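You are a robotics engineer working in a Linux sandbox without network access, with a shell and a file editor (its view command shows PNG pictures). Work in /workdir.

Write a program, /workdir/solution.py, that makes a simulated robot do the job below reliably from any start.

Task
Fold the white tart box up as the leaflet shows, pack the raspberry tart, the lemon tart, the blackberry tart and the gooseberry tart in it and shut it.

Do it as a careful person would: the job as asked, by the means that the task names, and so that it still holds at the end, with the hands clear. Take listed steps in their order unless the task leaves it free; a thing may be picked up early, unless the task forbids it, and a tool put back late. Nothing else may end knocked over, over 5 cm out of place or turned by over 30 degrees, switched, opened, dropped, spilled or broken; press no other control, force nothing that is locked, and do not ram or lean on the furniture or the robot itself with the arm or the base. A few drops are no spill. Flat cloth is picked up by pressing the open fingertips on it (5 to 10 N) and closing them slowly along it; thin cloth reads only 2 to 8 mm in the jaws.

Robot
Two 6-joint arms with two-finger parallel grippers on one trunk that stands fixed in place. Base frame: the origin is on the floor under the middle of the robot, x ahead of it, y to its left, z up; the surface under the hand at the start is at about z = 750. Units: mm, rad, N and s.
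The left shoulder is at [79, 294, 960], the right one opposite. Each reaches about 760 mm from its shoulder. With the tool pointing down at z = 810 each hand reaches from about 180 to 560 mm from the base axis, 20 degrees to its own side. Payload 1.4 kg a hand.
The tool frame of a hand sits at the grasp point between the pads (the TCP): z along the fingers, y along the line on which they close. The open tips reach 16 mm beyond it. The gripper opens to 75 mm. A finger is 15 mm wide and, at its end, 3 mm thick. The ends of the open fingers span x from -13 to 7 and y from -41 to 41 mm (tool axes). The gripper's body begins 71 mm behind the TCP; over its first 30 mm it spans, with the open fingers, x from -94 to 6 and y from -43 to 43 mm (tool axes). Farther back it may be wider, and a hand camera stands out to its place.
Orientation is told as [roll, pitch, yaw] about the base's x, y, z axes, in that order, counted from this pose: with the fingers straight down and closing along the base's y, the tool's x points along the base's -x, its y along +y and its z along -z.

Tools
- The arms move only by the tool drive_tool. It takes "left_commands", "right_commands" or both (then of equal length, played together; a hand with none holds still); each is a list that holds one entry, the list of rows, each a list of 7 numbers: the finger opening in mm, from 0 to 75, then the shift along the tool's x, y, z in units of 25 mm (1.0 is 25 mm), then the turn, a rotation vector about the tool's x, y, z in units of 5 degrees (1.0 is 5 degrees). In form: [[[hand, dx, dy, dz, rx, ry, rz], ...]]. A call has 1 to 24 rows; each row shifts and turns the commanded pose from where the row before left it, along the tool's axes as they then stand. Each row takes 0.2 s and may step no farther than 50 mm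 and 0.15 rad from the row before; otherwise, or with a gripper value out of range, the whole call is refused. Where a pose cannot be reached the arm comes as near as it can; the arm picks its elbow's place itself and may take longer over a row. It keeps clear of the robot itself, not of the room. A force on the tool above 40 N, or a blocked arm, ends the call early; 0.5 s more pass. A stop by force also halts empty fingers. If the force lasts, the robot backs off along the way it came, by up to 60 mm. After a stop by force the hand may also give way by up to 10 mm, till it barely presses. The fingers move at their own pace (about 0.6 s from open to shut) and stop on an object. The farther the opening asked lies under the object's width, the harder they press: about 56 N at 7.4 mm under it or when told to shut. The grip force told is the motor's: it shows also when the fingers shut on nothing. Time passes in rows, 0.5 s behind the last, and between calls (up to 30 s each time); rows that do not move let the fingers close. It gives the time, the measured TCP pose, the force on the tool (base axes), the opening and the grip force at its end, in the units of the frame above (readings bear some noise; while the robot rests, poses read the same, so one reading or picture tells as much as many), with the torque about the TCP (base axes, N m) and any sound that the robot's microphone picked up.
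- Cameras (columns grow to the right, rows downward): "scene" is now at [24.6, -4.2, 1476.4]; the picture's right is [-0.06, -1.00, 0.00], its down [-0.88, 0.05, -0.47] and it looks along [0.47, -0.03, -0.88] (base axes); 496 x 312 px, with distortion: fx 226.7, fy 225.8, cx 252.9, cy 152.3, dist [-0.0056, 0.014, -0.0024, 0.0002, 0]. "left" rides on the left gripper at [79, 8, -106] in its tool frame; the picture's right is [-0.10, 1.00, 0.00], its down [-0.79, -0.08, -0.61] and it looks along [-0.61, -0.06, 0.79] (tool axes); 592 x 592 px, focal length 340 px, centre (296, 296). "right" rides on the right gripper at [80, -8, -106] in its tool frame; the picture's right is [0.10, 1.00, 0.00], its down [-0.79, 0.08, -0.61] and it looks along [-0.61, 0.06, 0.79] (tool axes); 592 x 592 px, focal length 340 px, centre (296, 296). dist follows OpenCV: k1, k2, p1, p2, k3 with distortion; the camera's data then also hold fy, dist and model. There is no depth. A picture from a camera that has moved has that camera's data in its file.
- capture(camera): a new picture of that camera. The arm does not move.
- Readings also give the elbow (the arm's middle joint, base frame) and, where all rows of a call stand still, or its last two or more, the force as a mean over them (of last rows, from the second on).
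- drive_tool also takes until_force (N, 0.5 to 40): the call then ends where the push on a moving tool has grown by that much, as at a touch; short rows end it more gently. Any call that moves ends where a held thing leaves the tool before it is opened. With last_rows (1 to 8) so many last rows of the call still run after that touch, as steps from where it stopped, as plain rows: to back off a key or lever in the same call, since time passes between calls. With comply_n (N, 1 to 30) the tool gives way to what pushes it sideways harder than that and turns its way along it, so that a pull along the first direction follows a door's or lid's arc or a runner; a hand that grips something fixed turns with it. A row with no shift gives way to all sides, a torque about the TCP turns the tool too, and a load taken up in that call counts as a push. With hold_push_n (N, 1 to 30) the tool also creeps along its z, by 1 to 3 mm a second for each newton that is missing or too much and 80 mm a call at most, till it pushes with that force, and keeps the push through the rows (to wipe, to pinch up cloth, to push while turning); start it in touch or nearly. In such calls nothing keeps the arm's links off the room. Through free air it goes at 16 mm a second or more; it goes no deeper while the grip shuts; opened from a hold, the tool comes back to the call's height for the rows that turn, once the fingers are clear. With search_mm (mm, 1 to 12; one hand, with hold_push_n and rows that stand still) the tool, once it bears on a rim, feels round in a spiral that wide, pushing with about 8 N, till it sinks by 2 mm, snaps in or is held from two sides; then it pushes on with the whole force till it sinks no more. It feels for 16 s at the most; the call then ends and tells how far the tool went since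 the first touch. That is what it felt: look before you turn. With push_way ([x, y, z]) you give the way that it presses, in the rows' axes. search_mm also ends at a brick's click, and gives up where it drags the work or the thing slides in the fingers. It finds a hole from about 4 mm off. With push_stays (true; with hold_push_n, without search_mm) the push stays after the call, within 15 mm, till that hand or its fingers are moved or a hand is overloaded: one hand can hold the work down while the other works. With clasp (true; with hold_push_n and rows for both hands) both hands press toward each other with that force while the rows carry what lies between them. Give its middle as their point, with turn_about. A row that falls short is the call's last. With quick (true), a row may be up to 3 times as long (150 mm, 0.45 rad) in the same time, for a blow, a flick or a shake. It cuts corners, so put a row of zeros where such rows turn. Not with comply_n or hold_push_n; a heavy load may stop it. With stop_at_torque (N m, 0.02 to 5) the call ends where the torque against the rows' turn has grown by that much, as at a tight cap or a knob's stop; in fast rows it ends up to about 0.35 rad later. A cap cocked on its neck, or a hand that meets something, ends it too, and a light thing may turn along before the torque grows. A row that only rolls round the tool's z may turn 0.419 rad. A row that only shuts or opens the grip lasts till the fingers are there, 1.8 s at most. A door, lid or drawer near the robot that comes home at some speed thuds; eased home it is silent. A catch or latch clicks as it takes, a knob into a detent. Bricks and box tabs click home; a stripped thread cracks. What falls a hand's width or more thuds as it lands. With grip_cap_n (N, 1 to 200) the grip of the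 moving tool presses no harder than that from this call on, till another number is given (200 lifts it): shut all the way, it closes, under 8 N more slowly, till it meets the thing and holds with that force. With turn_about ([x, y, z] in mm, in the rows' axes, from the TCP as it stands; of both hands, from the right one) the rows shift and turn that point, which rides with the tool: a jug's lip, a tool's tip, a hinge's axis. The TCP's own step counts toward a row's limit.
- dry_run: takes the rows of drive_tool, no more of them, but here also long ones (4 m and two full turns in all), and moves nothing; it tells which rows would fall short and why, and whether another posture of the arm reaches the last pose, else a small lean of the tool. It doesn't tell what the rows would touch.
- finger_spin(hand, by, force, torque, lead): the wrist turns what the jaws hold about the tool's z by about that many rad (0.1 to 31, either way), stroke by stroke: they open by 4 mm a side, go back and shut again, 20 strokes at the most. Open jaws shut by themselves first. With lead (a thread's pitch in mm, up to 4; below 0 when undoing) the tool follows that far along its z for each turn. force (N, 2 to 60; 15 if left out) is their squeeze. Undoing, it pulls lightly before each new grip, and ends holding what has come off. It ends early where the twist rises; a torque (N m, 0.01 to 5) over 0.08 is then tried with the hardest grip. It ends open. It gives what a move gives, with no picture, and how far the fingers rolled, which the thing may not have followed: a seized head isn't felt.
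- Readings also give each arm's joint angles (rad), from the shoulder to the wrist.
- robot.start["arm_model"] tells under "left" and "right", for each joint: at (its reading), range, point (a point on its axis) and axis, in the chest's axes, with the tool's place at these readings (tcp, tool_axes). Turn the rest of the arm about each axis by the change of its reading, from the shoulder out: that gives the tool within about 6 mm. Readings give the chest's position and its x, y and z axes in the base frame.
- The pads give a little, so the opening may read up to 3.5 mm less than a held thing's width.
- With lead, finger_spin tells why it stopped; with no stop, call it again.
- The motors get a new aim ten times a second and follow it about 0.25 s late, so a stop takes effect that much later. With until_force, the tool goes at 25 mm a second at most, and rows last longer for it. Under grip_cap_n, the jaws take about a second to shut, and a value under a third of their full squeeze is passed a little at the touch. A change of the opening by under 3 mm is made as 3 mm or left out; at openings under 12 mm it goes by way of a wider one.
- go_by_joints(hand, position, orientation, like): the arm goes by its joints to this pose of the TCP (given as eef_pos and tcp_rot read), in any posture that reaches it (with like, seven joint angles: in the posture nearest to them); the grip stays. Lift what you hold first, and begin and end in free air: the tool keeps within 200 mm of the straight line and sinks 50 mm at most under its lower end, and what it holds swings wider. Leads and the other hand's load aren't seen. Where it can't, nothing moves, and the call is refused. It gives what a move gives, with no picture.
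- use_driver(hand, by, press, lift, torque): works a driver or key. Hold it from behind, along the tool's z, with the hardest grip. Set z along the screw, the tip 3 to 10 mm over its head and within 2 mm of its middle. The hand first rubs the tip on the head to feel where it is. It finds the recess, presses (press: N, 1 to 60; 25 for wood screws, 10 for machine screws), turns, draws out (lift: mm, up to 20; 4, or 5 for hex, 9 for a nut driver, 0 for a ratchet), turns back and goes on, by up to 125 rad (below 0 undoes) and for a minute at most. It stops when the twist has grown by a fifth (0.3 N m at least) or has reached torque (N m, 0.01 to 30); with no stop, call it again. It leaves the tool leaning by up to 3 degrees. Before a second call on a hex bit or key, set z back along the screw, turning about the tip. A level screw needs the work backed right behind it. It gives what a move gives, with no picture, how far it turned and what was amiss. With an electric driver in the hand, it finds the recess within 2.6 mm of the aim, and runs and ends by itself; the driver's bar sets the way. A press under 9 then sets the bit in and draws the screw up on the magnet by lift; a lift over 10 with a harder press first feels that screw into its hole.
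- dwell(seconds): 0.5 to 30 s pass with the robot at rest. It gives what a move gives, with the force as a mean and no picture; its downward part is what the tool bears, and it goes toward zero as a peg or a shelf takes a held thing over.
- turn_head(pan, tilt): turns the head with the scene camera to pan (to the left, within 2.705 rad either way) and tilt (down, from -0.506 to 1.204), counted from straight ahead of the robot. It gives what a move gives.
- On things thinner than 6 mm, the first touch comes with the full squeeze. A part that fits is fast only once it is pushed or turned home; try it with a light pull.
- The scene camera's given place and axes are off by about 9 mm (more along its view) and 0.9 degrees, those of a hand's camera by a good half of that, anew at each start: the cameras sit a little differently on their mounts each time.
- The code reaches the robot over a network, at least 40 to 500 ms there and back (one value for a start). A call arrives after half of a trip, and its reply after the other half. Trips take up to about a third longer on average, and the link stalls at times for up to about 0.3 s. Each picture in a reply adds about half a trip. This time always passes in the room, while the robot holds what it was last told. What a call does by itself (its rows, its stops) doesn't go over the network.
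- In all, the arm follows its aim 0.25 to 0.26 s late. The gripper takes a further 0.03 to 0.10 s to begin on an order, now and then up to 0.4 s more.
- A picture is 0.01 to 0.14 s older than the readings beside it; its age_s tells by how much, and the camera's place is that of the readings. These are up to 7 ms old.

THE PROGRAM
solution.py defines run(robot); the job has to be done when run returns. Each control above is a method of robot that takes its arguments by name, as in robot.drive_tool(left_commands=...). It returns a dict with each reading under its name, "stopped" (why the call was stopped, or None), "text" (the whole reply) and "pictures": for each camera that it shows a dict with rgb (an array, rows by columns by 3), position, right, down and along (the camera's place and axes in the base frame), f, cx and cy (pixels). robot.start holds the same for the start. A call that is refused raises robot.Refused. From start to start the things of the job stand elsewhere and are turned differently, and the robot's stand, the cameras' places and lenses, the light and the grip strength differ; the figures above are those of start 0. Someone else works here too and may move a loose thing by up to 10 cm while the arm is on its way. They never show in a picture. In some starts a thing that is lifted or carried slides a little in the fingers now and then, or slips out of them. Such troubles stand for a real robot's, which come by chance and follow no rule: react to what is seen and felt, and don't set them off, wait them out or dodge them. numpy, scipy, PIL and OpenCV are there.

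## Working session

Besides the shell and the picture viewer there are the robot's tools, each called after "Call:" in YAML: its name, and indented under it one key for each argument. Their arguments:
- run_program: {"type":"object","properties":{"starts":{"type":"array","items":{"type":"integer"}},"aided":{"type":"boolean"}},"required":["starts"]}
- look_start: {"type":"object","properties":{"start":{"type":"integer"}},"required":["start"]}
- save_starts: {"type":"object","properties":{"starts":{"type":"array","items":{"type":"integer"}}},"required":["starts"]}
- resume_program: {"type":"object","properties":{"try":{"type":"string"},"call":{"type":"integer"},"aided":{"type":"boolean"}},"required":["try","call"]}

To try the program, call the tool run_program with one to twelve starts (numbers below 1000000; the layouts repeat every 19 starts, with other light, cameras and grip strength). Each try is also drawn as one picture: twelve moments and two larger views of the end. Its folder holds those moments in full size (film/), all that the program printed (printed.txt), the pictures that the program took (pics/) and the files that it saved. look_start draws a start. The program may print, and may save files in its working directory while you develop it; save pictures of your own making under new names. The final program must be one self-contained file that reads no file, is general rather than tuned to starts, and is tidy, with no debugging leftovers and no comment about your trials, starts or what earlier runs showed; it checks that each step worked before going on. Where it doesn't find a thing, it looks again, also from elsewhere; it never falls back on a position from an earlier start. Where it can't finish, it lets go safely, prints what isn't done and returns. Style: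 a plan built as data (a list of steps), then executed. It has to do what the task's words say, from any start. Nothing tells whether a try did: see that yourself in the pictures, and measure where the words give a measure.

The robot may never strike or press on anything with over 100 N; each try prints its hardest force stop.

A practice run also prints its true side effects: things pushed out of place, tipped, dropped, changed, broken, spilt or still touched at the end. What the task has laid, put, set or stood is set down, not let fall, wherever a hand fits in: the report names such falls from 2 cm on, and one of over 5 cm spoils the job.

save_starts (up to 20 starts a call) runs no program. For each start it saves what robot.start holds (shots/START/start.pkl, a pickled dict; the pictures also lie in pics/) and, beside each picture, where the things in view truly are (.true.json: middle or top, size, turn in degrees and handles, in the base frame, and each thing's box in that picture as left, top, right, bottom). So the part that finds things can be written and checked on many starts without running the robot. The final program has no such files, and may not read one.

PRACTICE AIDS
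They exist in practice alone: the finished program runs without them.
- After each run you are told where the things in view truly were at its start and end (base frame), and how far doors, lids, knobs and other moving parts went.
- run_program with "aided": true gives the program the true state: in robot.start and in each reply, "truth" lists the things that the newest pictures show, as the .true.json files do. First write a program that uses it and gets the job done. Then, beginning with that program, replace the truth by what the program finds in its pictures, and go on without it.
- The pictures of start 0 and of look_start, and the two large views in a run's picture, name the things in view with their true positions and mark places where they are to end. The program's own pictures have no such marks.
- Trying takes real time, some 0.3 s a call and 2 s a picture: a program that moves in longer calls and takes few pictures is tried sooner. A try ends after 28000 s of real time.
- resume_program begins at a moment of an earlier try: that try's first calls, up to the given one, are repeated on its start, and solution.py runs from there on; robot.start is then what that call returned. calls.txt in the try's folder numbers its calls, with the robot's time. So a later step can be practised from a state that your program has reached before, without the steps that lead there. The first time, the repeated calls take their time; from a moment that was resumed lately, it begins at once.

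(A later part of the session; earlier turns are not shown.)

```bash
cd /workdir; cat fin/6_rig.py
```

```text
# ---------------------------------------------------------------- moving and looking

# One way to do something: the hand, what speaks against it, its poses in the box frame, and the details.
Option = namedtuple("Option", "hand cost poses detail", defaults=[None])
BULK = np.array([(79, 0, -112, 21), (-78, -28, -80, 17), (-78, 28, -80, 17), (-10, -28, -80, 17), (-10, 28, -80, 17),
                 (-44, 0, -112, 31), (-44, 0, -166, 42), (-3, -10, -54, 10), (-3, 10, -54, 10), (-84, -10, -60, 11),
                 (-84, 10, -60, 11), (1, -3, 12, 5), (1, 3, 12, 5)], float)
PARKED = {hand: Pose((230, y, 180), attitude(0), 75) for hand, y in zip(HANDS, (400, -400))}
WAYS_OUT = (0, 40), (40, 0), (0, 90), (50, 50), (90, 0), (90, 60), (140, 0), (140, 80)
AT_EASE, SAFE_GAP, BODY_MARGIN = 20.0, 35.0, 34.0


def fill(start, path, speed, spin):
    """The path with so many more poses that no row is longer than speed (mm) or spin (degrees)."""
    poses = []
    for pose in path:
        push = np.linalg.norm(pose.push - start.push)
        length = max((np.linalg.norm(pose.tip - start.tip) + push) / speed, push / 4,
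                     np.degrees(np.linalg.norm(rotvec(start.rotation.T @ pose.rotation))) / spin)
        count = max(1, int(np.ceil(length - 1e-3)))
        poses += [start.toward(pose, (i + 1) / count) for i in range(count)]
        start = pose
    return poses


def joint_path(postures):
    def count(a, b):
        return int(np.abs((b - a) * [1, 1, 1, 0.55, 0.55, 0.5]).max() / 0.06) + 2

    return np.concatenate([np.linspace(a, b, count(a, b))[1:] for a, b in zip(postures, postures[1:])])


class Rig:
    """Moves the hands in the box frame, and keeps track of the box."""

    def __init__(self, robot):
        self.robot, self.reply = robot, robot.start
        self.arms = {hand: Arm(robot.start, hand) for hand in HANDS}
        self.box, self.shape, self.other_shapes, self.room = Frame(400, -100, 0), Shape({}), [], None
        self.eye, self.last_views, self.tints, self.clicks = None, {}, {}, 0
        self.sheet, self.tarts, self.packed, self.locked, self.attempt = None, {}, {}, {}, 0

    def all_tarts(self):
        """Where the tarts were last seen, in the base frame; the packed ones go with the box."""
        return self.tarts | {name: self.box.world(middle) for name, middle in self.packed.items()}

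    def for_arm(self, hand, pose):
        """A pose of the box frame as the arm's model has to take it."""
        return pose.seen_from(WORLD, self.box).but(shift=-self.arms[hand].offset)

    def in_box(self, hand, pose):
        return pose.but(shift=self.arms[hand].offset).seen_from(self.box, WORLD)

    def goal(self, hand):
        return self.in_box(hand, self.arms[hand].goal)

    def width(self, hand):
        return self.reply[hand + "_width"]

    def joints(self, hand):
        """The joints' angles, less what the hand's push has bent them by."""
        arm = self.arms[hand]
        q = arm.joints(self.reply)
        return q - arm.chain.effort(q, arm.goal.push) * Chain.HIDDEN_GIVE

    def where(self, hand):
        """The pose that the hand has got to."""
        return self.in_box(hand, self.arms[hand].pose_at(self.joints(hand), self.width(hand)))

    def miss(self, hand):
        """From the finger tips' goal to where they are."""
        return self.where(hand).tip - self.goal(hand).tip

    def lag(self, hand):
        return np.linalg.norm(self.miss(hand))

    def call(self, control, **arguments):
        try:
            self.reply = {**self.reply, **getattr(self.robot, control)(**arguments)}
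        except self.robot.Refused as refusal:
            raise Trouble(f"{control} was refused: {refusal}") from refusal
        self.clicks += sum(line.count("click") for line in self.reply["text"].split("\n") if line.startswith("heard"))

    def pause(self, seconds):
        self.call("dwell", seconds=seconds)

    def go(self, hand, *path, speed=35.0, spin=6.5, rest=0, cap=None):
        """Takes a hand through poses; it rests for so many rows at the end. cap limits the grip from now on."""
        arm = self.arms[hand]
        poses = fill(arm.goal, [self.for_arm(hand, pose) for pose in path], speed, spin)
        rows = arm.rows_for(poses + poses[-1:] * rest)
        while rows:
            extra, arm.cap = ({}, arm.cap) if cap in (None, arm.cap) else ({"grip_cap_n": cap}, cap)
            before = self.reply
            self.call("drive_tool", **{hand + "_commands": [[row for row, _ in rows[:24]]]}, **extra)
            stop = self.reply["stopped"]
            short = re.search(rf"{hand} hand out of reach(?:.*short by ([\d.]+) mm and ([\d.]+) rad)?", self.reply["text"])
            done = int(re.search(r"row (\d+)", stop)[1]) if stop and "row" in stop else min(len(rows), 24)
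            (arm.q, arm.lead, arm.sent, arm.goal), rows = rows[done - 1][1], rows[done:]
            if stop:
                self.restore(OTHER[hand], before)
            if stop or short:
                with suppress(Trouble):
                    self.call("go_by_joints", hand=hand, position=list(self.reply[hand + "_eef_pos"]),
                              orientation=list(self.reply[hand + "_tcp_rot"]), like=list(self.reply[hand + "_joint angles"]))
                arm.take_over(self.reply, arm.goal.width)
                if stop and (arm.holding or "left the tool" not in stop):
                    raise Trouble(stop)
                if short and not (short[1] and float(short[1]) < 4 and float(short[2]) < 0.1):
                    raise Trouble(f"the {hand} arm is in the robot's own way")
                rows = arm.rows_for([state[-1] for _, state in rows] or poses[-1:] * bool(stop))
            if arm.holding and self.width(hand) < 0.8:
                raise Trouble(f"the {hand} hand has lost its hold")

    def restore(self, hand, before):
        """A stop leaves the resting hand slack as well; if it was pressing, it presses again."""
        arm, goal = self.arms[hand], self.goal(hand)
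        arm.take_over(before, goal.width)
        if goal.push.any():
            self.go(hand, goal)

    def settle(self, hand, axes=(1, 1, 0), within=1.5):
        """Shifts the command until the tips rest at their goal despite the joints' friction."""
        arm = self.arms[hand]
        for _ in range(2):
            miss = self.miss(hand) * axes
            if np.linalg.norm(miss) > within:
                arm.trim = np.clip(arm.trim - 0.7 * self.box.rotation @ miss, -12, 12)
                self.go(hand, self.goal(hand))

    def gap(self, balls):
        """How far balls of the base frame are from the things and from the card, in any shape that it may have."""
        local = np.concatenate([self.box.local(balls[..., :3]), balls[..., 3:]], -1)
        gaps = np.min([shape.gap(local) for shape in (self.shape, *self.other_shapes)], 0)
        return np.minimum(gaps, self.room.gap(balls)) if self.room else gaps

    def clearance(self, hand, postures, width):
        """The share of a safe distance that the arm keeps on a way; that distance grows from what its ends have."""
        postures = np.r_[[self.arms[hand].q], postures]
        other, balls = self.arms[OTHER[hand]], self.arms[hand].balls(postures, width)
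        own = np.minimum(gap_between(balls, other.balls(other.q, other.goal.width)), body_gap(balls[:, :-7]))
        gaps, growth = np.minimum(self.gap(balls), 3.2 * (own - 21)), 6 * np.arange(len(postures))
        safe = np.minimum(np.minimum(gaps[0] + growth, gaps[-1] + growth[::-1]), SAFE_GAP)
        return 1 - ((safe - gaps) / (np.maximum(safe, 0) + 10)).max()

    def detour(self, hand, way, width):
        """Bends a way that passes close to something, by trial, till it keeps clearer; gives it and its clearance."""
        arm, chance, widest = self.arms[hand], np.random.default_rng(0), self.clearance(hand, way, width)
        knots = np.r_[[arm.q], way][np.linspace(0, len(way), 5).round().astype(int)]
        for _ in range(250):
            tried = knots + np.outer((0, *chance.random(3), 0), chance.normal(0, 0.15, 6))
            if widest < 0.7 and (arm.chain.room(tried) >= np.minimum(arm.chain.room(knots), 0.15)).all():
                if (share := self.clearance(hand, joint_path(tried), width)) > widest + 0.01:
                    knots, way, widest = tried, joint_path(tried), share
        return way, widest

    def travel(self, hand, pose, least=0.15):
        """Takes a hand through free air, by the shortest of several ways that keeps clear of everything."""
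        arm = self.arms[hand]
        last = arm.solve(self.for_arm(hand, pose))
        if last is None:
            raise Trouble(f"the {hand} hand cannot reach far enough")
        if np.abs(last - arm.q).max() > 0.5:
            arm.offset, arm.trim = np.zeros(3), np.zeros(3)

        def exits(end, q):
            raised = [arm.solve(end.back(back).but(shift=EZ * up), q) for back, up in WAYS_OUT]
            return [[q]] + [[q, high] for high in raised if high is not None and arm.chain.room(high) > 0.03]

        ways = []
        for out, home in product(exits(arm.goal, arm.q), exits(self.for_arm(hand, pose), last)):
            middles = (out[-1] + home[-1]) / 2 - np.outer((0.2, 0.45, 0.7), (0, 0.8, 0.3, -1.1, 0, 0))
            ways += [joint_path(out + middle + home[::-1])
                     for middle in [[]] + [[q] for q in middles if arm.chain.room(q) > 0.04]]
        best, widest, width = None, -np.inf, max(arm.goal.width, pose.width)
        for way in sorted(ways, key=len):
            share = self.clearance(hand, way, width)
            best, widest = (way, share) if share > widest + 0.02 else (best, widest)
            if widest > 0.85:
                break
        if widest < 0.6:
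            best, widest = self.detour(hand, best, width)
        self.note_gap(hand, widest)
        if widest < least:
            raise Trouble(f"there is no clear way for the {hand} hand")
        path = [self.in_box(hand, arm.pose_at(q, arm.goal.width if i < 2 else pose.width)) for i, q in enumerate(best)]
        self.go(hand, *path[:-1], pose, speed=42, spin=8)

    def note_gap(self, hand, gap):
        pass

    def is_parked(self, hand):
        return np.linalg.norm(self.arms[hand].goal.tip - PARKED[hand].tip) < 15

    def park(self, *hands):
        for hand in hands:
            if not self.is_parked(hand):
                self.travel(hand, PARKED[hand].seen_from(self.box, WORLD), -np.inf)

    def comfort(self, places, options, margin=15):
        """For each place of the box and each option, the least room (mm, or half degrees) left to the arm."""
        count = max(len(option.poses) for option in options)
        paths = [(option.poses + option.poses[-1:] * count)[:count] for option in options]
        tips = np.array([[pose.tip for pose in path] for path in paths])
        rotations = np.array([[pose.rotation for pose in path] for path in paths])
        bulk = np.tile(BULK, tips.shape[:2] + (1, 1))
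        bulk[..., -6:, 1] += np.multiply.outer([[pose.width for pose in path] for path in paths], [-0.5, 0.5] * 3)
        result = np.empty((len(places), len(options)))
        for hand, arm in self.arms.items():
            own = np.array([option.hand == hand for option in options])
            for i, place in enumerate(places if own.any() else []):
                rotation = place.rotation @ rotations[own]
                position = place.world(tips[own]) - rotation @ TIP
                q = arm.chain.postures(position, rotation) - arm.errors[:6]
                true, read = placed(bulk[own], position, rotation), placed(bulk[own], *arm.chain.forward(q)[:2])
                result[i, own] = np.min([2 * np.degrees(arm.chain.room(q)), self.room.gap(true) - margin,
                                         body_gap(read) - BODY_MARGIN - 3 * self.attempt], (0, 2))
        return result

    def arm_balls(self, option, place=None):
        """The balls of an arm at each pose of an option."""
        arm, poses = self.arms[option.hand], [pose.seen_from(WORLD, place or self.box) for pose in option.poses]
        rotations = np.array([pose.rotation for pose in poses])
        q = arm.chain.postures(WORLD.world([pose.tip for pose in poses]) - rotations @ TIP, rotations)
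        return arm.balls(q - arm.errors[:6], max(pose.width for pose in poses))

    def worth(self, places, options, margin=15):
        """How good the options are at each place. A new attempt weighs them a little differently."""
        whims = [min(self.attempt, 2) * np.sin(99 * self.attempt * (option.poses[0].rotation @ [1, 2, 3]).sum()) ** 2
                 for option in options]
        costs = np.array([option.cost for option in options]) + 2 * np.array(whims)
        return np.minimum(self.comfort(places, options, margin), AT_EASE) - costs

    def view(self, camera):
        """A new picture, with its camera where the calibration has it and the arms masked."""
        self.call("capture", camera=camera)
        view = View(self.reply["pictures"][camera])
        for hand, arm in self.arms.items():
            if hand == camera:
                view.pose = arm.camera_on(*arm.true_pose(self.joints(hand)), arm.errors)
                view.hide(arm.balls(self.joints(hand), self.width(hand))[:22] + [0, 0, 0, 1.5])
                view.hide(np.r_[self.arms[hand].true_pose(self.joints(hand))[0], 0.8 * self.width(hand) * arm.holding][None])
                view.hidden[450:] = True
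                self.last_views[hand] = copy(view)
        if camera == "scene" and self.eye:
            view.pose, view.spread = self.eye, np.repeat([0.004, 1.5], 3)
        for hand in set(HANDS) - {camera}:
            view.hide(self.arms[hand].cover(self.joints(hand), self.width(hand)))
        view.grade(self.room.is_wood if self.room else before_robot, self.tints.get(camera))
        return view

    def sight(self, hand, reach=25, swing=6, unsure=None):
        """Finds the box, and the unsure creases' angles, in a hand's picture; corrects the hand by it."""
        view, arm = self.view(hand), self.arms[hand]
        fit = locate(view, self.box, self.shape, reach, swing, unsure or {})
        tip = WORLD.world(arm.pose_at(self.joints(hand), 0).tip)
        arm.offset = fit.pose[0] + fit.pose[1] @ view.pose[1].T @ (tip - view.pose[0]) - tip
        self.box, self.shape = fit.box, fit.shape.but(self.locked)

    def glance(self, hand, reach=15, swing=4):
        """A sighting from nearby, where too little may show to trust its angles; gives the shape seen, if any."""
        known = self.shape
        with suppress(Trouble):
            self.sight(hand, reach, swing)
            seen, self.shape = self.shape, known
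            return seen
        return None

    def expect_box(self, hand):
        """The glance before a hand goes in. Only after two failed attempts does it go in without seeing the box."""
        seen = self.glance(hand, 25, 6)
        if not seen and self.attempt < 2:
            raise Trouble("the box is not where it should be")
        return self.shape.but({hinge: seen[hinge] for hinge in HINGES if seen})

    def vantages(self, hand, unsure):
        """Poses from which this hand's camera can measure the unsure creases, each with the doubt that it leaves."""
        target = np.mean([self.shape.point(name, PANELS[name].hinge) for name in unsure] + [np.zeros(3)], 0)
        options, arm, rated = [], self.arms[hand], []
        distances = (310, 400, 470) if self.other_shapes else (310, 400)
        for yaw, (lean, slant), far in product(range(0, 360, 30), ((-10, 40), (5, 22), (10, 35), (30, 20)), distances):
            rotation = attitude(yaw, lean)
            tip = target - rotation @ (far * np.array([-sin(slant), 0, cos(slant)]) + CAMERA)
            options.append(Option(hand, 0, [Pose(tip, rotation, 75)]))
        for option, comfort in zip(options, self.comfort([self.box], options)[0]):
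            if comfort > 8 and self.gap(self.arm_balls(option))[0] > SAFE_GAP + 8:
                view, pose = copy(self.last_views[hand]), option.poses[0].seen_from(WORLD, self.box)
                view.pose = arm.camera_on(WORLD.world(pose.tip) - pose.rotation @ TIP, pose.rotation, arm.errors)
                view.back(self.room.is_wood)
                view.dark = view.hidden
                doubts, length = Fit(view, self.box, self.shape, [30, 30, 8], dict.fromkeys(unsure, 10.0)).foresee()
                cost = doubts[2:].sum() + doubts[:2].sum() / 4 + 1500 / (length + 1)
                rated.append(Option(hand, cost + np.linalg.norm(pose.tip - arm.goal.tip) / 400, option.poses, view))
        return [option._replace(cost=option.cost + ambiguity(option.detail, self.box, self.shape, unsure))
                for option in sorted(rated, key=lambda option: option.cost)[:12]]

    def inspect(self, unsure, reach=45, swing=12):
        """Measures the box's place and creases from a good viewpoint; tries another if that shows too little."""
        options = sorted((option for hand in HANDS for option in self.vantages(hand, unsure)),
                         key=lambda option: option.cost)
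        for hand, _, (pose,), _ in options[:1] + options[3:4]:
            self.park(OTHER[hand])
            with suppress(Trouble):
                self.travel(hand, pose)
                return self.sight(hand, reach, swing, unsure)
        self.survey(unsure)

    def survey(self, unsure=None, reach=140, swing=35):
        """Finds the box and maps the table with the head's camera, with both hands out of the way."""
        self.park(*HANDS)
        view = self.view("scene")
        fit = locate(view, self.box, self.shape, reach, swing, unsure or {})
        self.box, self.room = fit.box, Room(view, fit.box, fit.shape)
        self.shape = self.shape.but({name: fit.shape[name] for name in unsure or ()})
        if self.sheet is not None:
            self.sheet = self.room.find_sheet(view, self.sheet)
            self.sort_things()
        return view

    def sort_things(self):
        self.room.sort_things(self.sheet, [middle for name, middle in self.tarts.items() if name not in self.packed])


def before_robot(points):
    """A part of the room that is likely to be table."""
    return (np.abs(points[..., 0] - 440) < 120) & (np.abs(points[..., 1] + 180) < 280)
```

```bash
cd /workdir; cat fin/3_vision.py; cat fin/7_holds.py
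```

```text
# ---------------------------------------------------------------- seeing


def project(points, pose, focal, centre):
    local = (points - pose[0]) @ pose[1]
    return local[..., :2] / np.maximum(local[..., 2:], 1e-3) * focal + centre


class View:
    """A picture without distortion, its camera's pose and how unsure that is (rad, mm)."""

    def __init__(self, picture):
        self.focal = float(picture["f"])
        self.centre = np.array([picture["cx"], picture["cy"]], float)
        self.rgb = np.ascontiguousarray(picture["rgb"])
        if "dist" in picture:
            lens = np.array([[self.focal, 0, self.centre[0]], [0, picture["fy"], self.centre[1]], [0, 0, 1]])
            plain = np.array([[self.focal, 0, self.centre[0]], [0, self.focal, self.centre[1]], [0, 0, 1]])
            self.rgb = cv2.undistort(self.rgb, lens, np.array(picture["dist"], float), None, plain)
        axes = np.array([picture["right"], picture["down"], picture["along"]]).T
        self.pose, self.spread = (np.array(picture["position"], float), orthonormal(axes)), np.repeat([0.02, 5.0], 3)
        self.size = np.array(self.rgb.shape[1::-1])
        light = np.log(cv2.GaussianBlur(self.rgb.astype(np.float32), (0, 0), 0.7) + 10)
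        # Green and blue against red: these tell the card from the wood also in shadows.
        self.tint = light[..., 1:] - light[..., :1]
        bright = light.max(2)
        self.dark = cv2.dilate((bright < np.percentile(bright, 75) - 1.0).astype(np.uint8), np.ones((3, 3), np.uint8)) > 0
        self.hidden, self.backed = np.zeros(self.rgb.shape[:2], bool), np.ones(self.rgb.shape[:2], bool)
        self.tone, self.wood, self.white = None, np.array([-0.22, -0.6]), np.array([-0.08, -0.2])

    def project(self, points, pose=None):
        return project(points, pose or self.pose, self.focal, self.centre)

    def at(self, image, pixels):
        """An image's values at these pixels, or at the nearest ones in it."""
        columns, rows = np.moveaxis(np.clip(pixels + 0.5, 0, self.size - 1).astype(int), -1, 0)
        return image[rows, columns]

    def shows(self, points, pose=None, border=4):
        """Whether points lie in the picture and not behind the robot."""
        pixels = self.project(points, pose)
        return ((pixels > border) & (pixels < self.size - 1 - border)).all(-1) & ~self.at(self.hidden, pixels)

    def hide(self, balls):
        """Marks what these balls cover."""
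        mask, depths = self.hidden.astype(np.uint8), (balls[:, :3] - self.pose[0]) @ self.pose[1][:, 2]
        for pixel, depth, radius in zip(self.project(balls[:, :3]), depths, balls[:, 3]):
            if depth > radius + 5:
                stretch = np.hypot(1, np.linalg.norm(pixel - self.centre) / self.focal)
                if stretch < 3:
                    size = int(self.focal * radius * stretch / np.sqrt(depth ** 2 - radius ** 2)) + 1
                    cv2.circle(mask, (int(pixel[0]), int(pixel[1])), size, 1, -1)
        self.hidden = mask > 0

    def back(self, is_wood):
        """Finds the pixels with bare table behind them."""
        pixels = np.stack(np.meshgrid(*(np.arange(3.5, count, 8) for count in self.size)), -1)
        rays = np.dstack([(pixels - self.centre) / self.focal, np.ones(pixels.shape[:2])]) @ self.pose[1].T
        wood = is_wood(self.pose[0] + rays * (TABLE - self.pose[0][2]) / np.minimum(rays[..., 2:], -1e-3))
        self.backed = cv2.resize(wood.astype(np.uint8), tuple(self.size), interpolation=cv2.INTER_NEAREST) > 0

    def grade(self, is_wood, usual=None):
        """Sets the tone: 0 for wood, 1 for card. Where one of them hardly shows, the camera's usual tints serve."""
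        self.back(is_wood)
        tints = self.tint[self.backed & ~self.hidden & ~self.dark & (self.tint[..., 1] > -1.1)]
        if len(tints) > 500:
            level = np.percentile(tints[:, 1], [8, 97]).mean()
            self.wood, self.white = (np.median(tints[side * (tints[:, 1] - level) >= 0], 0) for side in (-1, 1))
        if usual is not None and (len(tints) <= 500 or np.abs([self.wood, self.white] - usual).max() > 0.12):
            self.wood, self.white = usual
        self.tone = (self.tint[..., 1] - self.wood[1]) / max(self.white[1] - self.wood[1], 0.15)

    @cached_property
    def votes(self):
        """For each pixel, from -1 to 1, how much it speaks for card standing before the table."""
        votes = np.clip((self.tone - 0.45) * 5, -1, 1) * ~(self.hidden | self.dark)
        return np.where(self.backed, votes, np.minimum(votes, 0))

    def bright_part(self, box, shape, pose=None):
        """The pixels that are sure to look like card."""
        shaded = shape.shaded(box.local((pose or self.pose)[0]))
        return self.silhouette(box, shape, pose) & ~self.silhouette(box, shape, pose, shaded)

    def silhouette(self, box, shape, pose=None, names=PANELS):
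        """The pixels that the card covers."""
        position, rotation = pose or self.pose
        mask = np.zeros(self.hidden.shape, np.uint8)
        for faces in shape.solids(names):
            corners = [corner for face in faces for corner in in_front(box.world(face), position, rotation[:, 2])]
            if len(corners) > 2:
                pixels = np.round(self.project(np.array(corners), pose) * 4).astype(np.int32)
                cv2.fillConvexPoly(mask, cv2.convexHull(pixels), 1, shift=2)
        return mask > 0


def in_front(polygon, position, along):
    """The part of a polygon that lies before a camera."""
    depth = (polygon - position) @ along - 15
    kept = []
    for i in range(len(polygon)):
        if depth[i - 1] * depth[i] < 0:
            kept.append(polygon[i] + (polygon[i - 1] - polygon[i]) * depth[i] / (depth[i] - depth[i - 1]))
        if depth[i] >= 0:
            kept.append(polygon[i])
    return kept


class Outline:
    """Those edge samples of the card that a camera sees against the background or against a shaded face."""

    def __init__(self, view, pose, box, shape, skip=()):
        points, out, normals = shape.edges()

        def pixels_of(shift):
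            return view.project(box.world(points + shift), pose)

        pixels = pixels_of(0)
        tangent = pixels_of(np.cross(out, normals)) - pixels
        length = np.linalg.norm(tangent, axis=1) + 1e-9
        across = np.c_[-tangent[:, 1], tangent[:, 0]] / length[:, None]
        across *= np.sign(((pixels_of(out) - pixels) * across).sum(1))[:, None]
        points = points + normals * np.sign(((pixels_of(normals) - pixels) * across).sum(1))[:, None] * CARD / 2
        pixels, shaded = pixels_of(0), shape.shaded(box.local(pose[0]))
        covered, shade = view.silhouette(box, shape, pose), view.silhouette(box, shape, pose, shaded)

        def all_in(mask, *offsets):
            return np.all([view.at(mask, pixels + offset * across) for offset in offsets], 0)

        depth = (box.world(points) - pose[0]) @ pose[1][:, 2]
        seen = view.shows(box.world(points), pose, 8) & (depth > 30) & ~np.isin(OWNERS, list(skip))
        rim = np.isin(OWNERS, shaded) & all_in(covered & ~shade, 2, 4) & all_in(shade, -2)
        seen &= rim | all_in(~covered & ~view.dark, 2, 4)
        backed, doubtful = (rim | all_in(view.backed, 3))[seen], all_in(shade, -2)[seen]
        across[rim] *= -1
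        self.points, self.pixels, self.across, self.owners = points[seen], pixels[seen], across[seen], OWNERS[seen]
        self.scale, self.sure = view.focal / depth[seen], backed & ~doubtful
        self.weight = np.minimum(length[seen], 1.0) * np.where(backed, 1.0, 0.3) * np.where(doubtful, 0.6, 1.0)

    def nearest_steps(self, view, reach):
        """The strongest step from card to wood within reach (pixels) of each sample, and a weight for it."""
        offsets = np.arange(-reach - 1.5, reach + 1.51, 0.25)
        line = self.pixels[:, None] + self.across[:, None] * offsets[None, :, None]
        profile = np.maximum(map_coordinates(view.tone, [line[..., 1], line[..., 0]], order=1, mode="nearest"), -0.15)
        steps = profile[:, :-12] - profile[:, 12:]
        best, height = steps.argmax(1), steps.max(1)
        inner = profile[np.arange(len(best)), best]
        weight = np.clip(height / 0.45, 0, 1) * (height > 0.12) * (inner > 0.25) * (best > 0) * (best < steps.shape[1] - 1)
        return self.pixels + self.across * offsets[6:-6][best][:, None], weight


class Fit:
    """The card's place and folds and the camera's pose, fitted to the card's edges in a picture.

    slack tells how unsure the place is (mm, mm, degrees), loose how unsure the named creases are (degrees).
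    """

    def __init__(self, view, box, shape, slack, loose=(), skip=()):
        self.view, self.pose, self.box, self.shape = view, view.pose, box, shape
        self.loose, self.skip = dict(loose), skip
        self.first = np.r_[box.values, [shape[name] for name in self.loose]]
        self.prior = np.r_[slack, list(self.loose.values()), view.spread] ** -2.0
        self.covariance, self.share, self.length = np.diag(1 / self.prior), 0.0, 0.0

    def support(self):
        """The length of outline that is seen, less what should be seen and isn't and less for a far move."""
        moved = self.departure(0)[:3] ** 2 @ self.prior[:3]
        return self.length * (2.5 - 1.5 / max(self.share, 0.1)) - 40 * moved

    def departure(self, change):
        """How far all unknowns have come from their first guesses."""
        own = np.r_[self.box.values, np.array([self.shape[name] for name in self.loose]) + change] - self.first
        return np.r_[own, rotvec(self.pose[1] @ self.view.pose[1].T), self.pose[0] - self.view.pose[0]]

    def motions(self, outline):
        """How each loose crease moves each sample."""
        motions = np.zeros(outline.points.shape + (len(self.loose),))
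        for k, name in enumerate(self.loose):
            motions[..., k] = self.shape.motion(name, outline.points, outline.owners)
        return motions

    def misses(self, outline, found, motions, change):
        """How far the samples lie from the steps found for them, and how the unknowns move them."""
        (position, rotation), across = self.pose, outline.across
        points = self.box.world(outline.points + motions @ change)
        local = (points - position) @ rotation
        pull = np.c_[across, -(across * local[:, :2]).sum(1) / local[:, 2]] / local[:, 2:] @ rotation.T
        pull *= self.view.focal
        jac = np.c_[pull[:, :2], np.radians(np.cross(points - self.box.origin, pull)[:, 2]),
                    np.einsum("ni,nik->nk", pull @ self.box.rotation, motions),
                    np.cross(pull, points - position), -pull]
        return ((self.view.project(points, self.pose) - found) * across).sum(1), jac

    def refine(self, *reaches):
        """Draws the outline onto the edges within ever smaller reaches (mm)."""
        for reach in reaches:
            outline = Outline(self.view, self.pose, self.box, self.shape, self.skip)
            if len(outline.points) < 10:
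                self.share = self.length = 0.0
                break
            pixels = max(2.5, round(reach * np.median(outline.scale)))
            found, weight = outline.nearest_steps(self.view, pixels)
            motions, change = self.motions(outline), np.zeros(len(self.loose))
            for _ in range(3):
                miss, jac = self.misses(outline, found, motions, change)
                trust = weight * outline.weight / (4 + 4 * (miss / max(pixels / 4, 0.8, outline.scale.mean() * 0.7)) ** 2)
                self.covariance = np.linalg.inv(np.diag(self.prior) + jac.T @ (jac * trust[:, None]))
                step = -self.covariance @ (self.prior * self.departure(change) + jac.T @ (trust * miss))
                self.box, change = Frame(*(self.box.values + step[:3])), change + step[3:-6]
                self.pose = self.pose[0] + step[-3:], turn(step[-6:-3]) @ self.pose[1]
            hits = (np.abs(miss) < 1.0 + outline.scale) & (weight > 0)
            self.length, self.share = 4.0 * hits.sum(), hits.sum() / max((hits | outline.sure).sum(), 20)
            self.shape = self.shape.but({name: self.shape[name] + more for name, more in zip(self.loose, change)})
        return self

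    def foresee(self):
        """How unsure the place (mm) and creases (degrees) would stay after this picture, and the outline's length."""
        outline = Outline(self.view, self.pose, self.box, self.shape)
        jac = self.misses(outline, outline.pixels, self.motions(outline), np.zeros(len(self.loose)))[1]
        weight = outline.weight * (outline.weight > 0.3)
        information = np.diag(self.prior) + jac.T @ (jac * weight[:, None]) / 16
        return np.sqrt(np.diag(np.linalg.inv(information))[:-6]), 4 * weight.sum()

    def covering(self, shape):
        """How many more pixels of card than of wood this shape covers."""
        return self.view.votes[self.view.bright_part(self.box, shape, self.pose)].sum()

    def likely(self, shape, name, angles):
        """The three of these angles of a crease at which the card covers more card and less wood than nearby."""
        totals = np.array([self.covering(shape.but({name: angle})) for angle in angles])
        peaks = np.flatnonzero((totals >= np.r_[totals[1:], -np.inf]) & (totals > np.r_[-np.inf, totals[:-1]]))
        return angles[peaks[np.argsort(-totals[peaks])[:3]]]


def spread_of(reach, step):
    return np.arange(-round(reach / step), round(reach / step) + 1) * step


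def align(view, box, shape, reach, swing, skip=()):
    """Fits the card in one picture when it may have slid by reach (mm) and turned by swing (degrees)."""
    slack, outline = [reach, reach, swing], Outline(view, view.pose, box, shape, skip)
    if len(outline.points) < 10:
        return Fit(view, box, shape, slack, skip=skip)
    scale = np.percentile(outline.scale, 75)
    step = max(min(reach / 8, 14), 2 / scale)
    some = slice(None, None, len(outline.points) // 100 + 1)
    outward = np.c_[outline.across, np.zeros(len(outline.across))] @ view.pose[1].T @ box.rotation
    outward *= (0.8 * step * scale / outline.scale)[:, None]
    pairs = np.array([outline.points - outward, outline.points + outward])[:, some]
    pivot = np.average(outline.points, 0, outline.scale ** 2) * [1, 1, 0]
    smooth = cv2.GaussianBlur(np.clip(view.tone, 0.2, 0.7), (0, 0), 0.4 * step * scale)
    smooth[view.hidden] = smooth[[0, -1]] = smooth[:, [0, -1]] = np.nan
    shifts = np.array([(x, y, 0) for x, y in product(spread_of(reach, step), repeat=2)])
    places, scores = [], []
    for yaw in box.values[2] + spread_of(swing, step / 2.8):
        origins = box.world(pivot) + shifts - about(EZ, yaw) @ pivot
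        inner, outer = view.at(smooth, view.project((pairs @ about(EZ, yaw).T)[:, None] + origins[:, None]))
        scores.append(np.nan_to_num(inner - outer) @ outline.weight[some])
        places.append(np.c_[origins[:, :2], np.full(len(origins), yaw)])
    places, scores = np.concatenate(places), np.concatenate(scores)
    fits = [Fit(view, box, shape, slack, skip=skip).refine(8, 5, 3, 2, 2)]
    while len(fits) < 5 and not (len(fits) > 1 and reach < 50 and fits[-1].share > 0.85):
        best = places[scores.argmax()]
        scores[np.linalg.norm((places - best) * [1, 1, 2.8], axis=1) < 2.5 * step] = -np.inf
        fits.append(Fit(view, box, shape, slack, skip=skip))
        fits[-1].box = Frame(*best)
        fits[-1].refine(2 * step, 1.2 * step, 0.7 * step, 2, 2)
    return max(fits, key=Fit.support)


def locate(view, box, shape, reach, swing, unsure):
    """Fits the card in a picture; unsure gives the range of angles for creases that may be anywhere."""
    if 4 < shape["back wall"] < 75:
        unsure = {"back wall": (shape["back wall"] - 15, shape["back wall"] + 12)} | unsure
    loose = {name: 2.5 for name, panel in PANELS.items() if panel.parent and (shape[name] or shape[panel.parent])}
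    loose |= {"lid": 5.0} if "back wall" in unsure else {}
    loose |= dict.fromkeys(unsure, 8.0)
    skip = {kin for name in unsure for kin in family(name)}
    rough = max((align(view, box, shape, reach, swing, left_out) for left_out in [(), skip][:1 + bool(skip)]),
                key=Fit.support)

    def attempt(guess, start):
        fit = Fit(view, box, guess, [reach, reach, swing], loose)
        fit.box, fit.pose = start.box, start.pose
        return fit.refine(7, 5, 3, 2, 2)

    def merit(fit):
        return fit.support() - 3 * sum(min(abs(fit.shape[name] - shape[name]), 30) for name in unsure)

    best = attempt(shape, rough)
    for name, (low, high) in unsure.items():
        angles = [*rough.likely(best.shape, name, np.arange(low, high + 1, 4.0))]
        angles += range(int(low), int(high) + 1, 12) if "wing" in name else []
        guesses = [best.shape.but({name: angle}) for angle in angles if abs(angle - best.shape[name]) > 3]
        best = max([best] + [attempt(guess, rough) for guess in guesses], key=merit)
        if best.share < 0.85 and len(family(name)) > 1:
            guesses = [best.shape.but({name: angle}) for angle in np.arange(low, high + 1, 6.0)]
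            best = max([best] + [attempt(guess, align(view, box, guess, reach, swing)) for guess in guesses], key=merit)
    tones = view.tone[view.bright_part(best.box, best.shape, best.pose) & ~view.hidden & ~view.dark]
    as_expected = not unsure and reach <= 25 and best.box.distance(box) < 8
    least_share, least_length = (0.5, 60) if as_expected else (0.7, min(60 + 2 * reach, 160))
    if best.share < least_share or best.length < least_length or (tones > 0.45).sum() < 0.55 * len(tones):
        raise Trouble("the box is not where it should be")
    return best


def ambiguity(view, box, shape, unsure):
    """How easily the creases' angles may be taken for quite other ones in this view."""
    own, total = view.silhouette(box, shape), 0.0
    pixel = (np.linalg.norm(box.origin - view.pose[0]) / view.focal) ** 2
    for name, (low, high) in unsure.items():
        others = [view.silhouette(box, shape.but({name: angle})) for angle in np.arange(low, high + 1, 12)
                  if abs(angle - shape[name]) > 15]
        areas = [((other != own) & view.backed & ~view.hidden).sum() * pixel for other in others]
        total += 1500 / (min(areas, default=np.inf) + 200)
    return total


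def find_finger_tips(pictures):
    """The pixels of the two open finger tips, from pictures with changing backgrounds."""
    value = np.median([cv2.GaussianBlur(rgb.max(2).astype(np.float32), (0, 0), 0.6) for rgb in pictures], 0)
    tips = []
    for left in (140, 330):
        window = cv2.resize(value[210:330, left:left + 120], None, fx=4, fy=4, interpolation=cv2.INTER_LINEAR)
        level = (np.percentile(window, 4) + np.percentile(window, 70)) / 2
        _, labels = cv2.connectedComponents((window < level).astype(np.uint8))
        lowest = labels[-1][labels[-1] > 0]
        if not len(lowest):
            return None
        rows, columns = np.nonzero(labels == np.bincount(lowest).argmax())
        if rows.min() < 8:
            return None
        tips.append([left + (columns[rows <= rows.min() + 10].mean() - 1.5) / 4, 210 + (rows.min() - 2) / 4])
    return np.array(tips)
# ---------------------------------------------------------------- holding and placing the box

GRIP_DEPTH = 27
ON_TABLE = np.array([(x, y, 0) for x, y in oblong(-90, 90, -120, 120)])
BASE = np.array([(x, y, 0) for x, y in oblong(-75, 75, -90, 70)])


class Grip:
    """A hold on a panel's faces: where along its crease, how far from it, the fingers' lean and which way round."""

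    def __init__(self, name, along, depth, lean, flip):
        panel = PANELS[name]
        self.name, self.along, self.depth, self.lean, self.flip = name, along, depth, lean, flip
        self.tip = panel.hinge + panel.axis * along + panel.out * depth
        ahead, across = -panel.out * cos(lean) - panel.axis * sin(lean), EZ * flip
        self.rotation = np.c_[np.cross(across, ahead), across, ahead]

    def on(self, shape, width=0, press=0):
        return Pose(shape.point(self.name, self.tip), shape.places[self.name][0] @ self.rotation, width, -press * EZ)

    def around(self, shape, held, width):
        """Open jaws that stand as for the shape held, but with the panel as it is between them."""
        panel = PANELS[self.name]
        middle = self.tip + panel.out * (panel.length - self.depth) / 2
        return self.on(held, width).but(shift=shape.point(self.name, middle) - held.point(self.name, middle))


def grips(name, alongs, leans, depth=GRIP_DEPTH):
    return [Grip(name, along, depth, lean, flip) for along, lean, flip in product(alongs, leans, (1, -1))]


def blend(first, last, share):
    return Shape({name: first[name] + (last[name] - first[name]) * share for name in PANELS})


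def lid_laid_flat(shape):
    return shape.but(dict.fromkeys(HINGES, 0))


def grip_options(shape, candidates, stages, width, cost=0.0, hand="right"):
    """Ways to take a panel and lead it through the stages; each has the poses to come, to hold and to leave."""
    name = candidates[0].name
    paths = []
    for grip in candidates:
        around = grip.around(shape, stages[0], width)
        paths.append([around.back(55), around] + [grip.on(stage) for stage in stages] + [grip.on(stages[-1], 34).back(45)])
    balls = np.array([[pose.balls() for pose in path] for path in paths])
    coming = np.minimum(shape.gap(balls[:, :2]).min(1), shape.gap((balls[:, 0] + 2 * balls[:, 1]) / 3))
    holding = np.min([stage.gap(balls[:, 2 + i], family(name)) for i, stage in enumerate(stages)], 0)
    return [Option(hand, cost + abs(grip.lean) % 90 / 25 + abs(grip.along) / 40 + max(0, 10 - before) + 2 * max(0, 3 - after),
                   path, (grip, stages))
            for grip, path, before, after in zip(candidates, paths, coming, holding) if before > 2 and after > -3]


def choose(rig, options, places=None):
    if not options:
        raise Trouble("there is no room for the hand")
    return options[rig.worth(places or [rig.box], options).min(0).argmax()]


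def take(rig, option):
    """Takes hold of a panel, and checks that the card is in the jaws."""
    hand, grip, (hover, around, held), planned = option.hand, option.detail[0], option.poses[:3], rig.shape
    rig.travel(hand, hover)
    seen = rig.expect_box(hand)
    rig.arms[hand].offset = rig.arms[hand].offset - rig.box.rotation @ (grip.on(seen).tip - grip.on(planned).tip)
    rig.go(hand, hover, around, speed=10)
    rig.go(hand, around.but(width=20), around.but(width=20), around.toward(held, 0.3).but(width=14),
           around.toward(held, 0.6).but(width=0), held, speed=8, rest=4, cap=200)
    for squeeze in (45, 34):
        if rig.reply[hand + "_gripper_force"] < 30:
            rig.go(hand, held, rest=3, cap=squeeze)
    if not 1.0 < rig.width(hand) < 6.0:
        raise Trouble(f"the {grip.name} is not in the jaws")
    rig.arms[hand].holding = True


def leave(rig, hand, pose, width=40):
    rig.go(hand, pose, speed=15)
    rig.arms[hand].holding = False
    rig.go(hand, pose.but(width=14), pose.but(width=width), pose.but(width=width), pose.but(width=width).back(55), speed=15)


def lead(rig, hand, grip, first, last, step, press=0):
    """Turns the panel in the jaws from one shape of the card to another."""
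    count = int(abs(last[grip.name] - first[grip.name]) / step) + 2
    rig.go(hand, *(grip.on(blend(first, last, share), press=press) for share in np.linspace(0, 1, count)), speed=15)


def between(first, last, share):
    return Frame(*(first.values + (last.values - first.values) * share))


def carry(rig, hand, place):
    """Slides the box to a place by the wall that is in the jaws."""
    if place.distance(rig.box) > 1:
        held = rig.goal(hand).but(push=np.zeros(3))
        path = [held.seen_from(rig.box, between(rig.box, place, share)) for share in np.linspace(0.2, 1, 5)]
        rig.go(hand, *path, speed=12, spin=3, rest=1)
        rig.box = place


def free_space(rig, places, ground):
    """How clear of other things the card lies at each place, and how far these points of it are on the table."""
    points = np.r_[rig.shape.edges()[0][::4], lid_laid_flat(rig.shape).edges()[0][2::4]]
    balls = np.array([np.c_[place.world(points), np.zeros(len(points))] for place in places])
    depth = rig.room.depth[rig.room.cells(np.array([place.world(ground) for place in places]))].min(1)
    return np.min([rig.room.gap(balls) - 8, body_gap(balls), depth], 0)


def best_place(rig, demands, hint, pull=0.02, ground=ON_TABLE):
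    """A place for the box at which each list of options has a good one: where it is, or else near the hint."""
    if not all(demands):
        raise Trouble("there is no room for the hand")
    hint = Frame(*hint)
    places = [Frame(*(hint.values + change))
              for change in product(spread_of(120, 15), spread_of(175, 25), spread_of(40, 8))]
    space = free_space(rig, places, ground)
    losses = pull * np.array([place.distance(hint) for place in places]) + np.interp(space, (-100, 0, 12), (336, 12, 0))

    def worth(place):
        worths = [rig.worth([place], options).max() for options in demands]
        return min(worths) + 0.1 * (np.mean(worths) - min(worths))

    def scraping(place):
        on_the_way = free_space(rig, [between(rig.box, place, share) for share in np.linspace(0, 1, 9)], ground)
        return 3 * max(0, min(on_the_way[0], on_the_way[-1], 6) - on_the_way.min())

    bound = min(AT_EASE - min(option.cost for option in options) for options in demands)
    off_table = max(0, -rig.room.depth[rig.room.cells(rig.box.world(ground))].min())
    best, top = rig.box, worth(rig.box) - pull * rig.box.distance(hint) - 3 * off_table + 5
    for i in np.argsort(losses)[:1500]:
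        if bound - losses[i] <= top:
            break
        if (score := worth(places[i]) - losses[i]) > top and (score := score - scraping(places[i])) > top:
            best, top = places[i], score
    return best


def side_options(rig, sides, leans=range(-40, 41, 20)):
    """Ways to take the box by a side wall that stands."""
    depth, options = GRIP_DEPTH + 8 * bool(rig.packed), []
    for side in sides:
        if rig.shape[side] > 30:
            options += grip_options(rig.shape, grips(side, (-45, -20, 0, 20, 45), leans, depth),
                                    [rig.shape.but({side: 90})], 56, abs(rig.shape[side] - 90) / 10)
    return options


def let_side_go(rig, hand, grip):
    """Opens the jaws on a side wall while they follow it to where it springs."""
    if rig.shape[grip.name] > 70:
        rig.shape = rig.shape.but({grip.name: 88})
        return leave(rig, hand, grip.on(rig.shape))
    rig.arms[hand].holding = False
    held, around = rig.goal(hand), grip.around(rig.shape, rig.shape.but({grip.name: 90}), 50)
    rig.go(hand, *(held.toward(around, share).but(width=width) for share, width in ((0.3, 0), (0.6, 6), (0.9, 10), (1, 14))),
           around, around, around.back(45), speed=15)


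def bring(rig, place):
    """Moves the box to a place, with a new hold on the way if need be."""
    for _ in range(3):
        if place.distance(rig.box) < 20:
            return
        options = side_options(rig, SIDES)
        options += [option._replace(hand="left", cost=option.cost + 6) for option in options]
        for share in (1, 0.65, 0.35):
            goal = between(rig.box, place, share)
            option = choose(rig, options, [rig.box, goal])
            if rig.comfort([rig.box, goal], [option]).min() > 4:
                break
        rig.park(OTHER[option.hand])
        take(rig, option)
        carry(rig, option.hand, goal)
        let_side_go(rig, option.hand, option.detail[0])
        rig.inspect({})


def arrange(rig, demands, hint, pull=0.02, ground=ON_TABLE):
    bring(rig, best_place(rig, demands, hint, pull, ground))


def take_side_to(rig, options, hint, pull=0.02):
    """Takes a side wall and slides the box by it to where the option goes well; gives that option."""
    place = best_place(rig, [options], hint, pull)
    there = rig.worth([place], options)[0]
    here = rig.worth([rig.box], [option._replace(poses=option.poses[:3]) for option in options])[0]
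    if np.minimum(here, there).max() < min(there.max() - 4, 8):
        bring(rig, place)
        here = rig.worth([rig.box], [option._replace(poses=option.poses[:3]) for option in options])[0]
    option = options[np.minimum(here, there).argmax()]
    rig.park(OTHER[option.hand])
    take(rig, option)
    carry(rig, option.hand, place)
    return option


def beside(rig, options, busy, part=slice(None), place=None):
    """The options, burdened by how near they come to the other arm while that goes through the option busy."""
    theirs = rig.arm_balls(busy, place).reshape(-1, 4)
    return [option._replace(cost=option.cost + max(0, 45 - gap_between(rig.arm_balls(option, place)[part], theirs).min()))
            for option in options]


def pin(rig, option, force):
    """Holds the card down with the finger tips."""
    hover, spot = option.poses
    if np.linalg.norm(rig.goal(option.hand).tip - spot.tip) > 12 or not rig.goal(option.hand).push.any():
        unpin(rig, option.hand)
        rig.travel(option.hand, hover)
        rig.go(option.hand, spot.but(shift=15 * EZ), speed=15)
        rig.go(option.hand, spot, spot.but(push=-force * EZ), speed=6, rest=1)


def unpin(rig, hand, lift=45):
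    if rig.goal(hand).push.any():
        pose = rig.goal(hand).but(push=np.zeros(3))
        rig.go(hand, pose, pose.but(shift=lift * EZ), speed=12)
```

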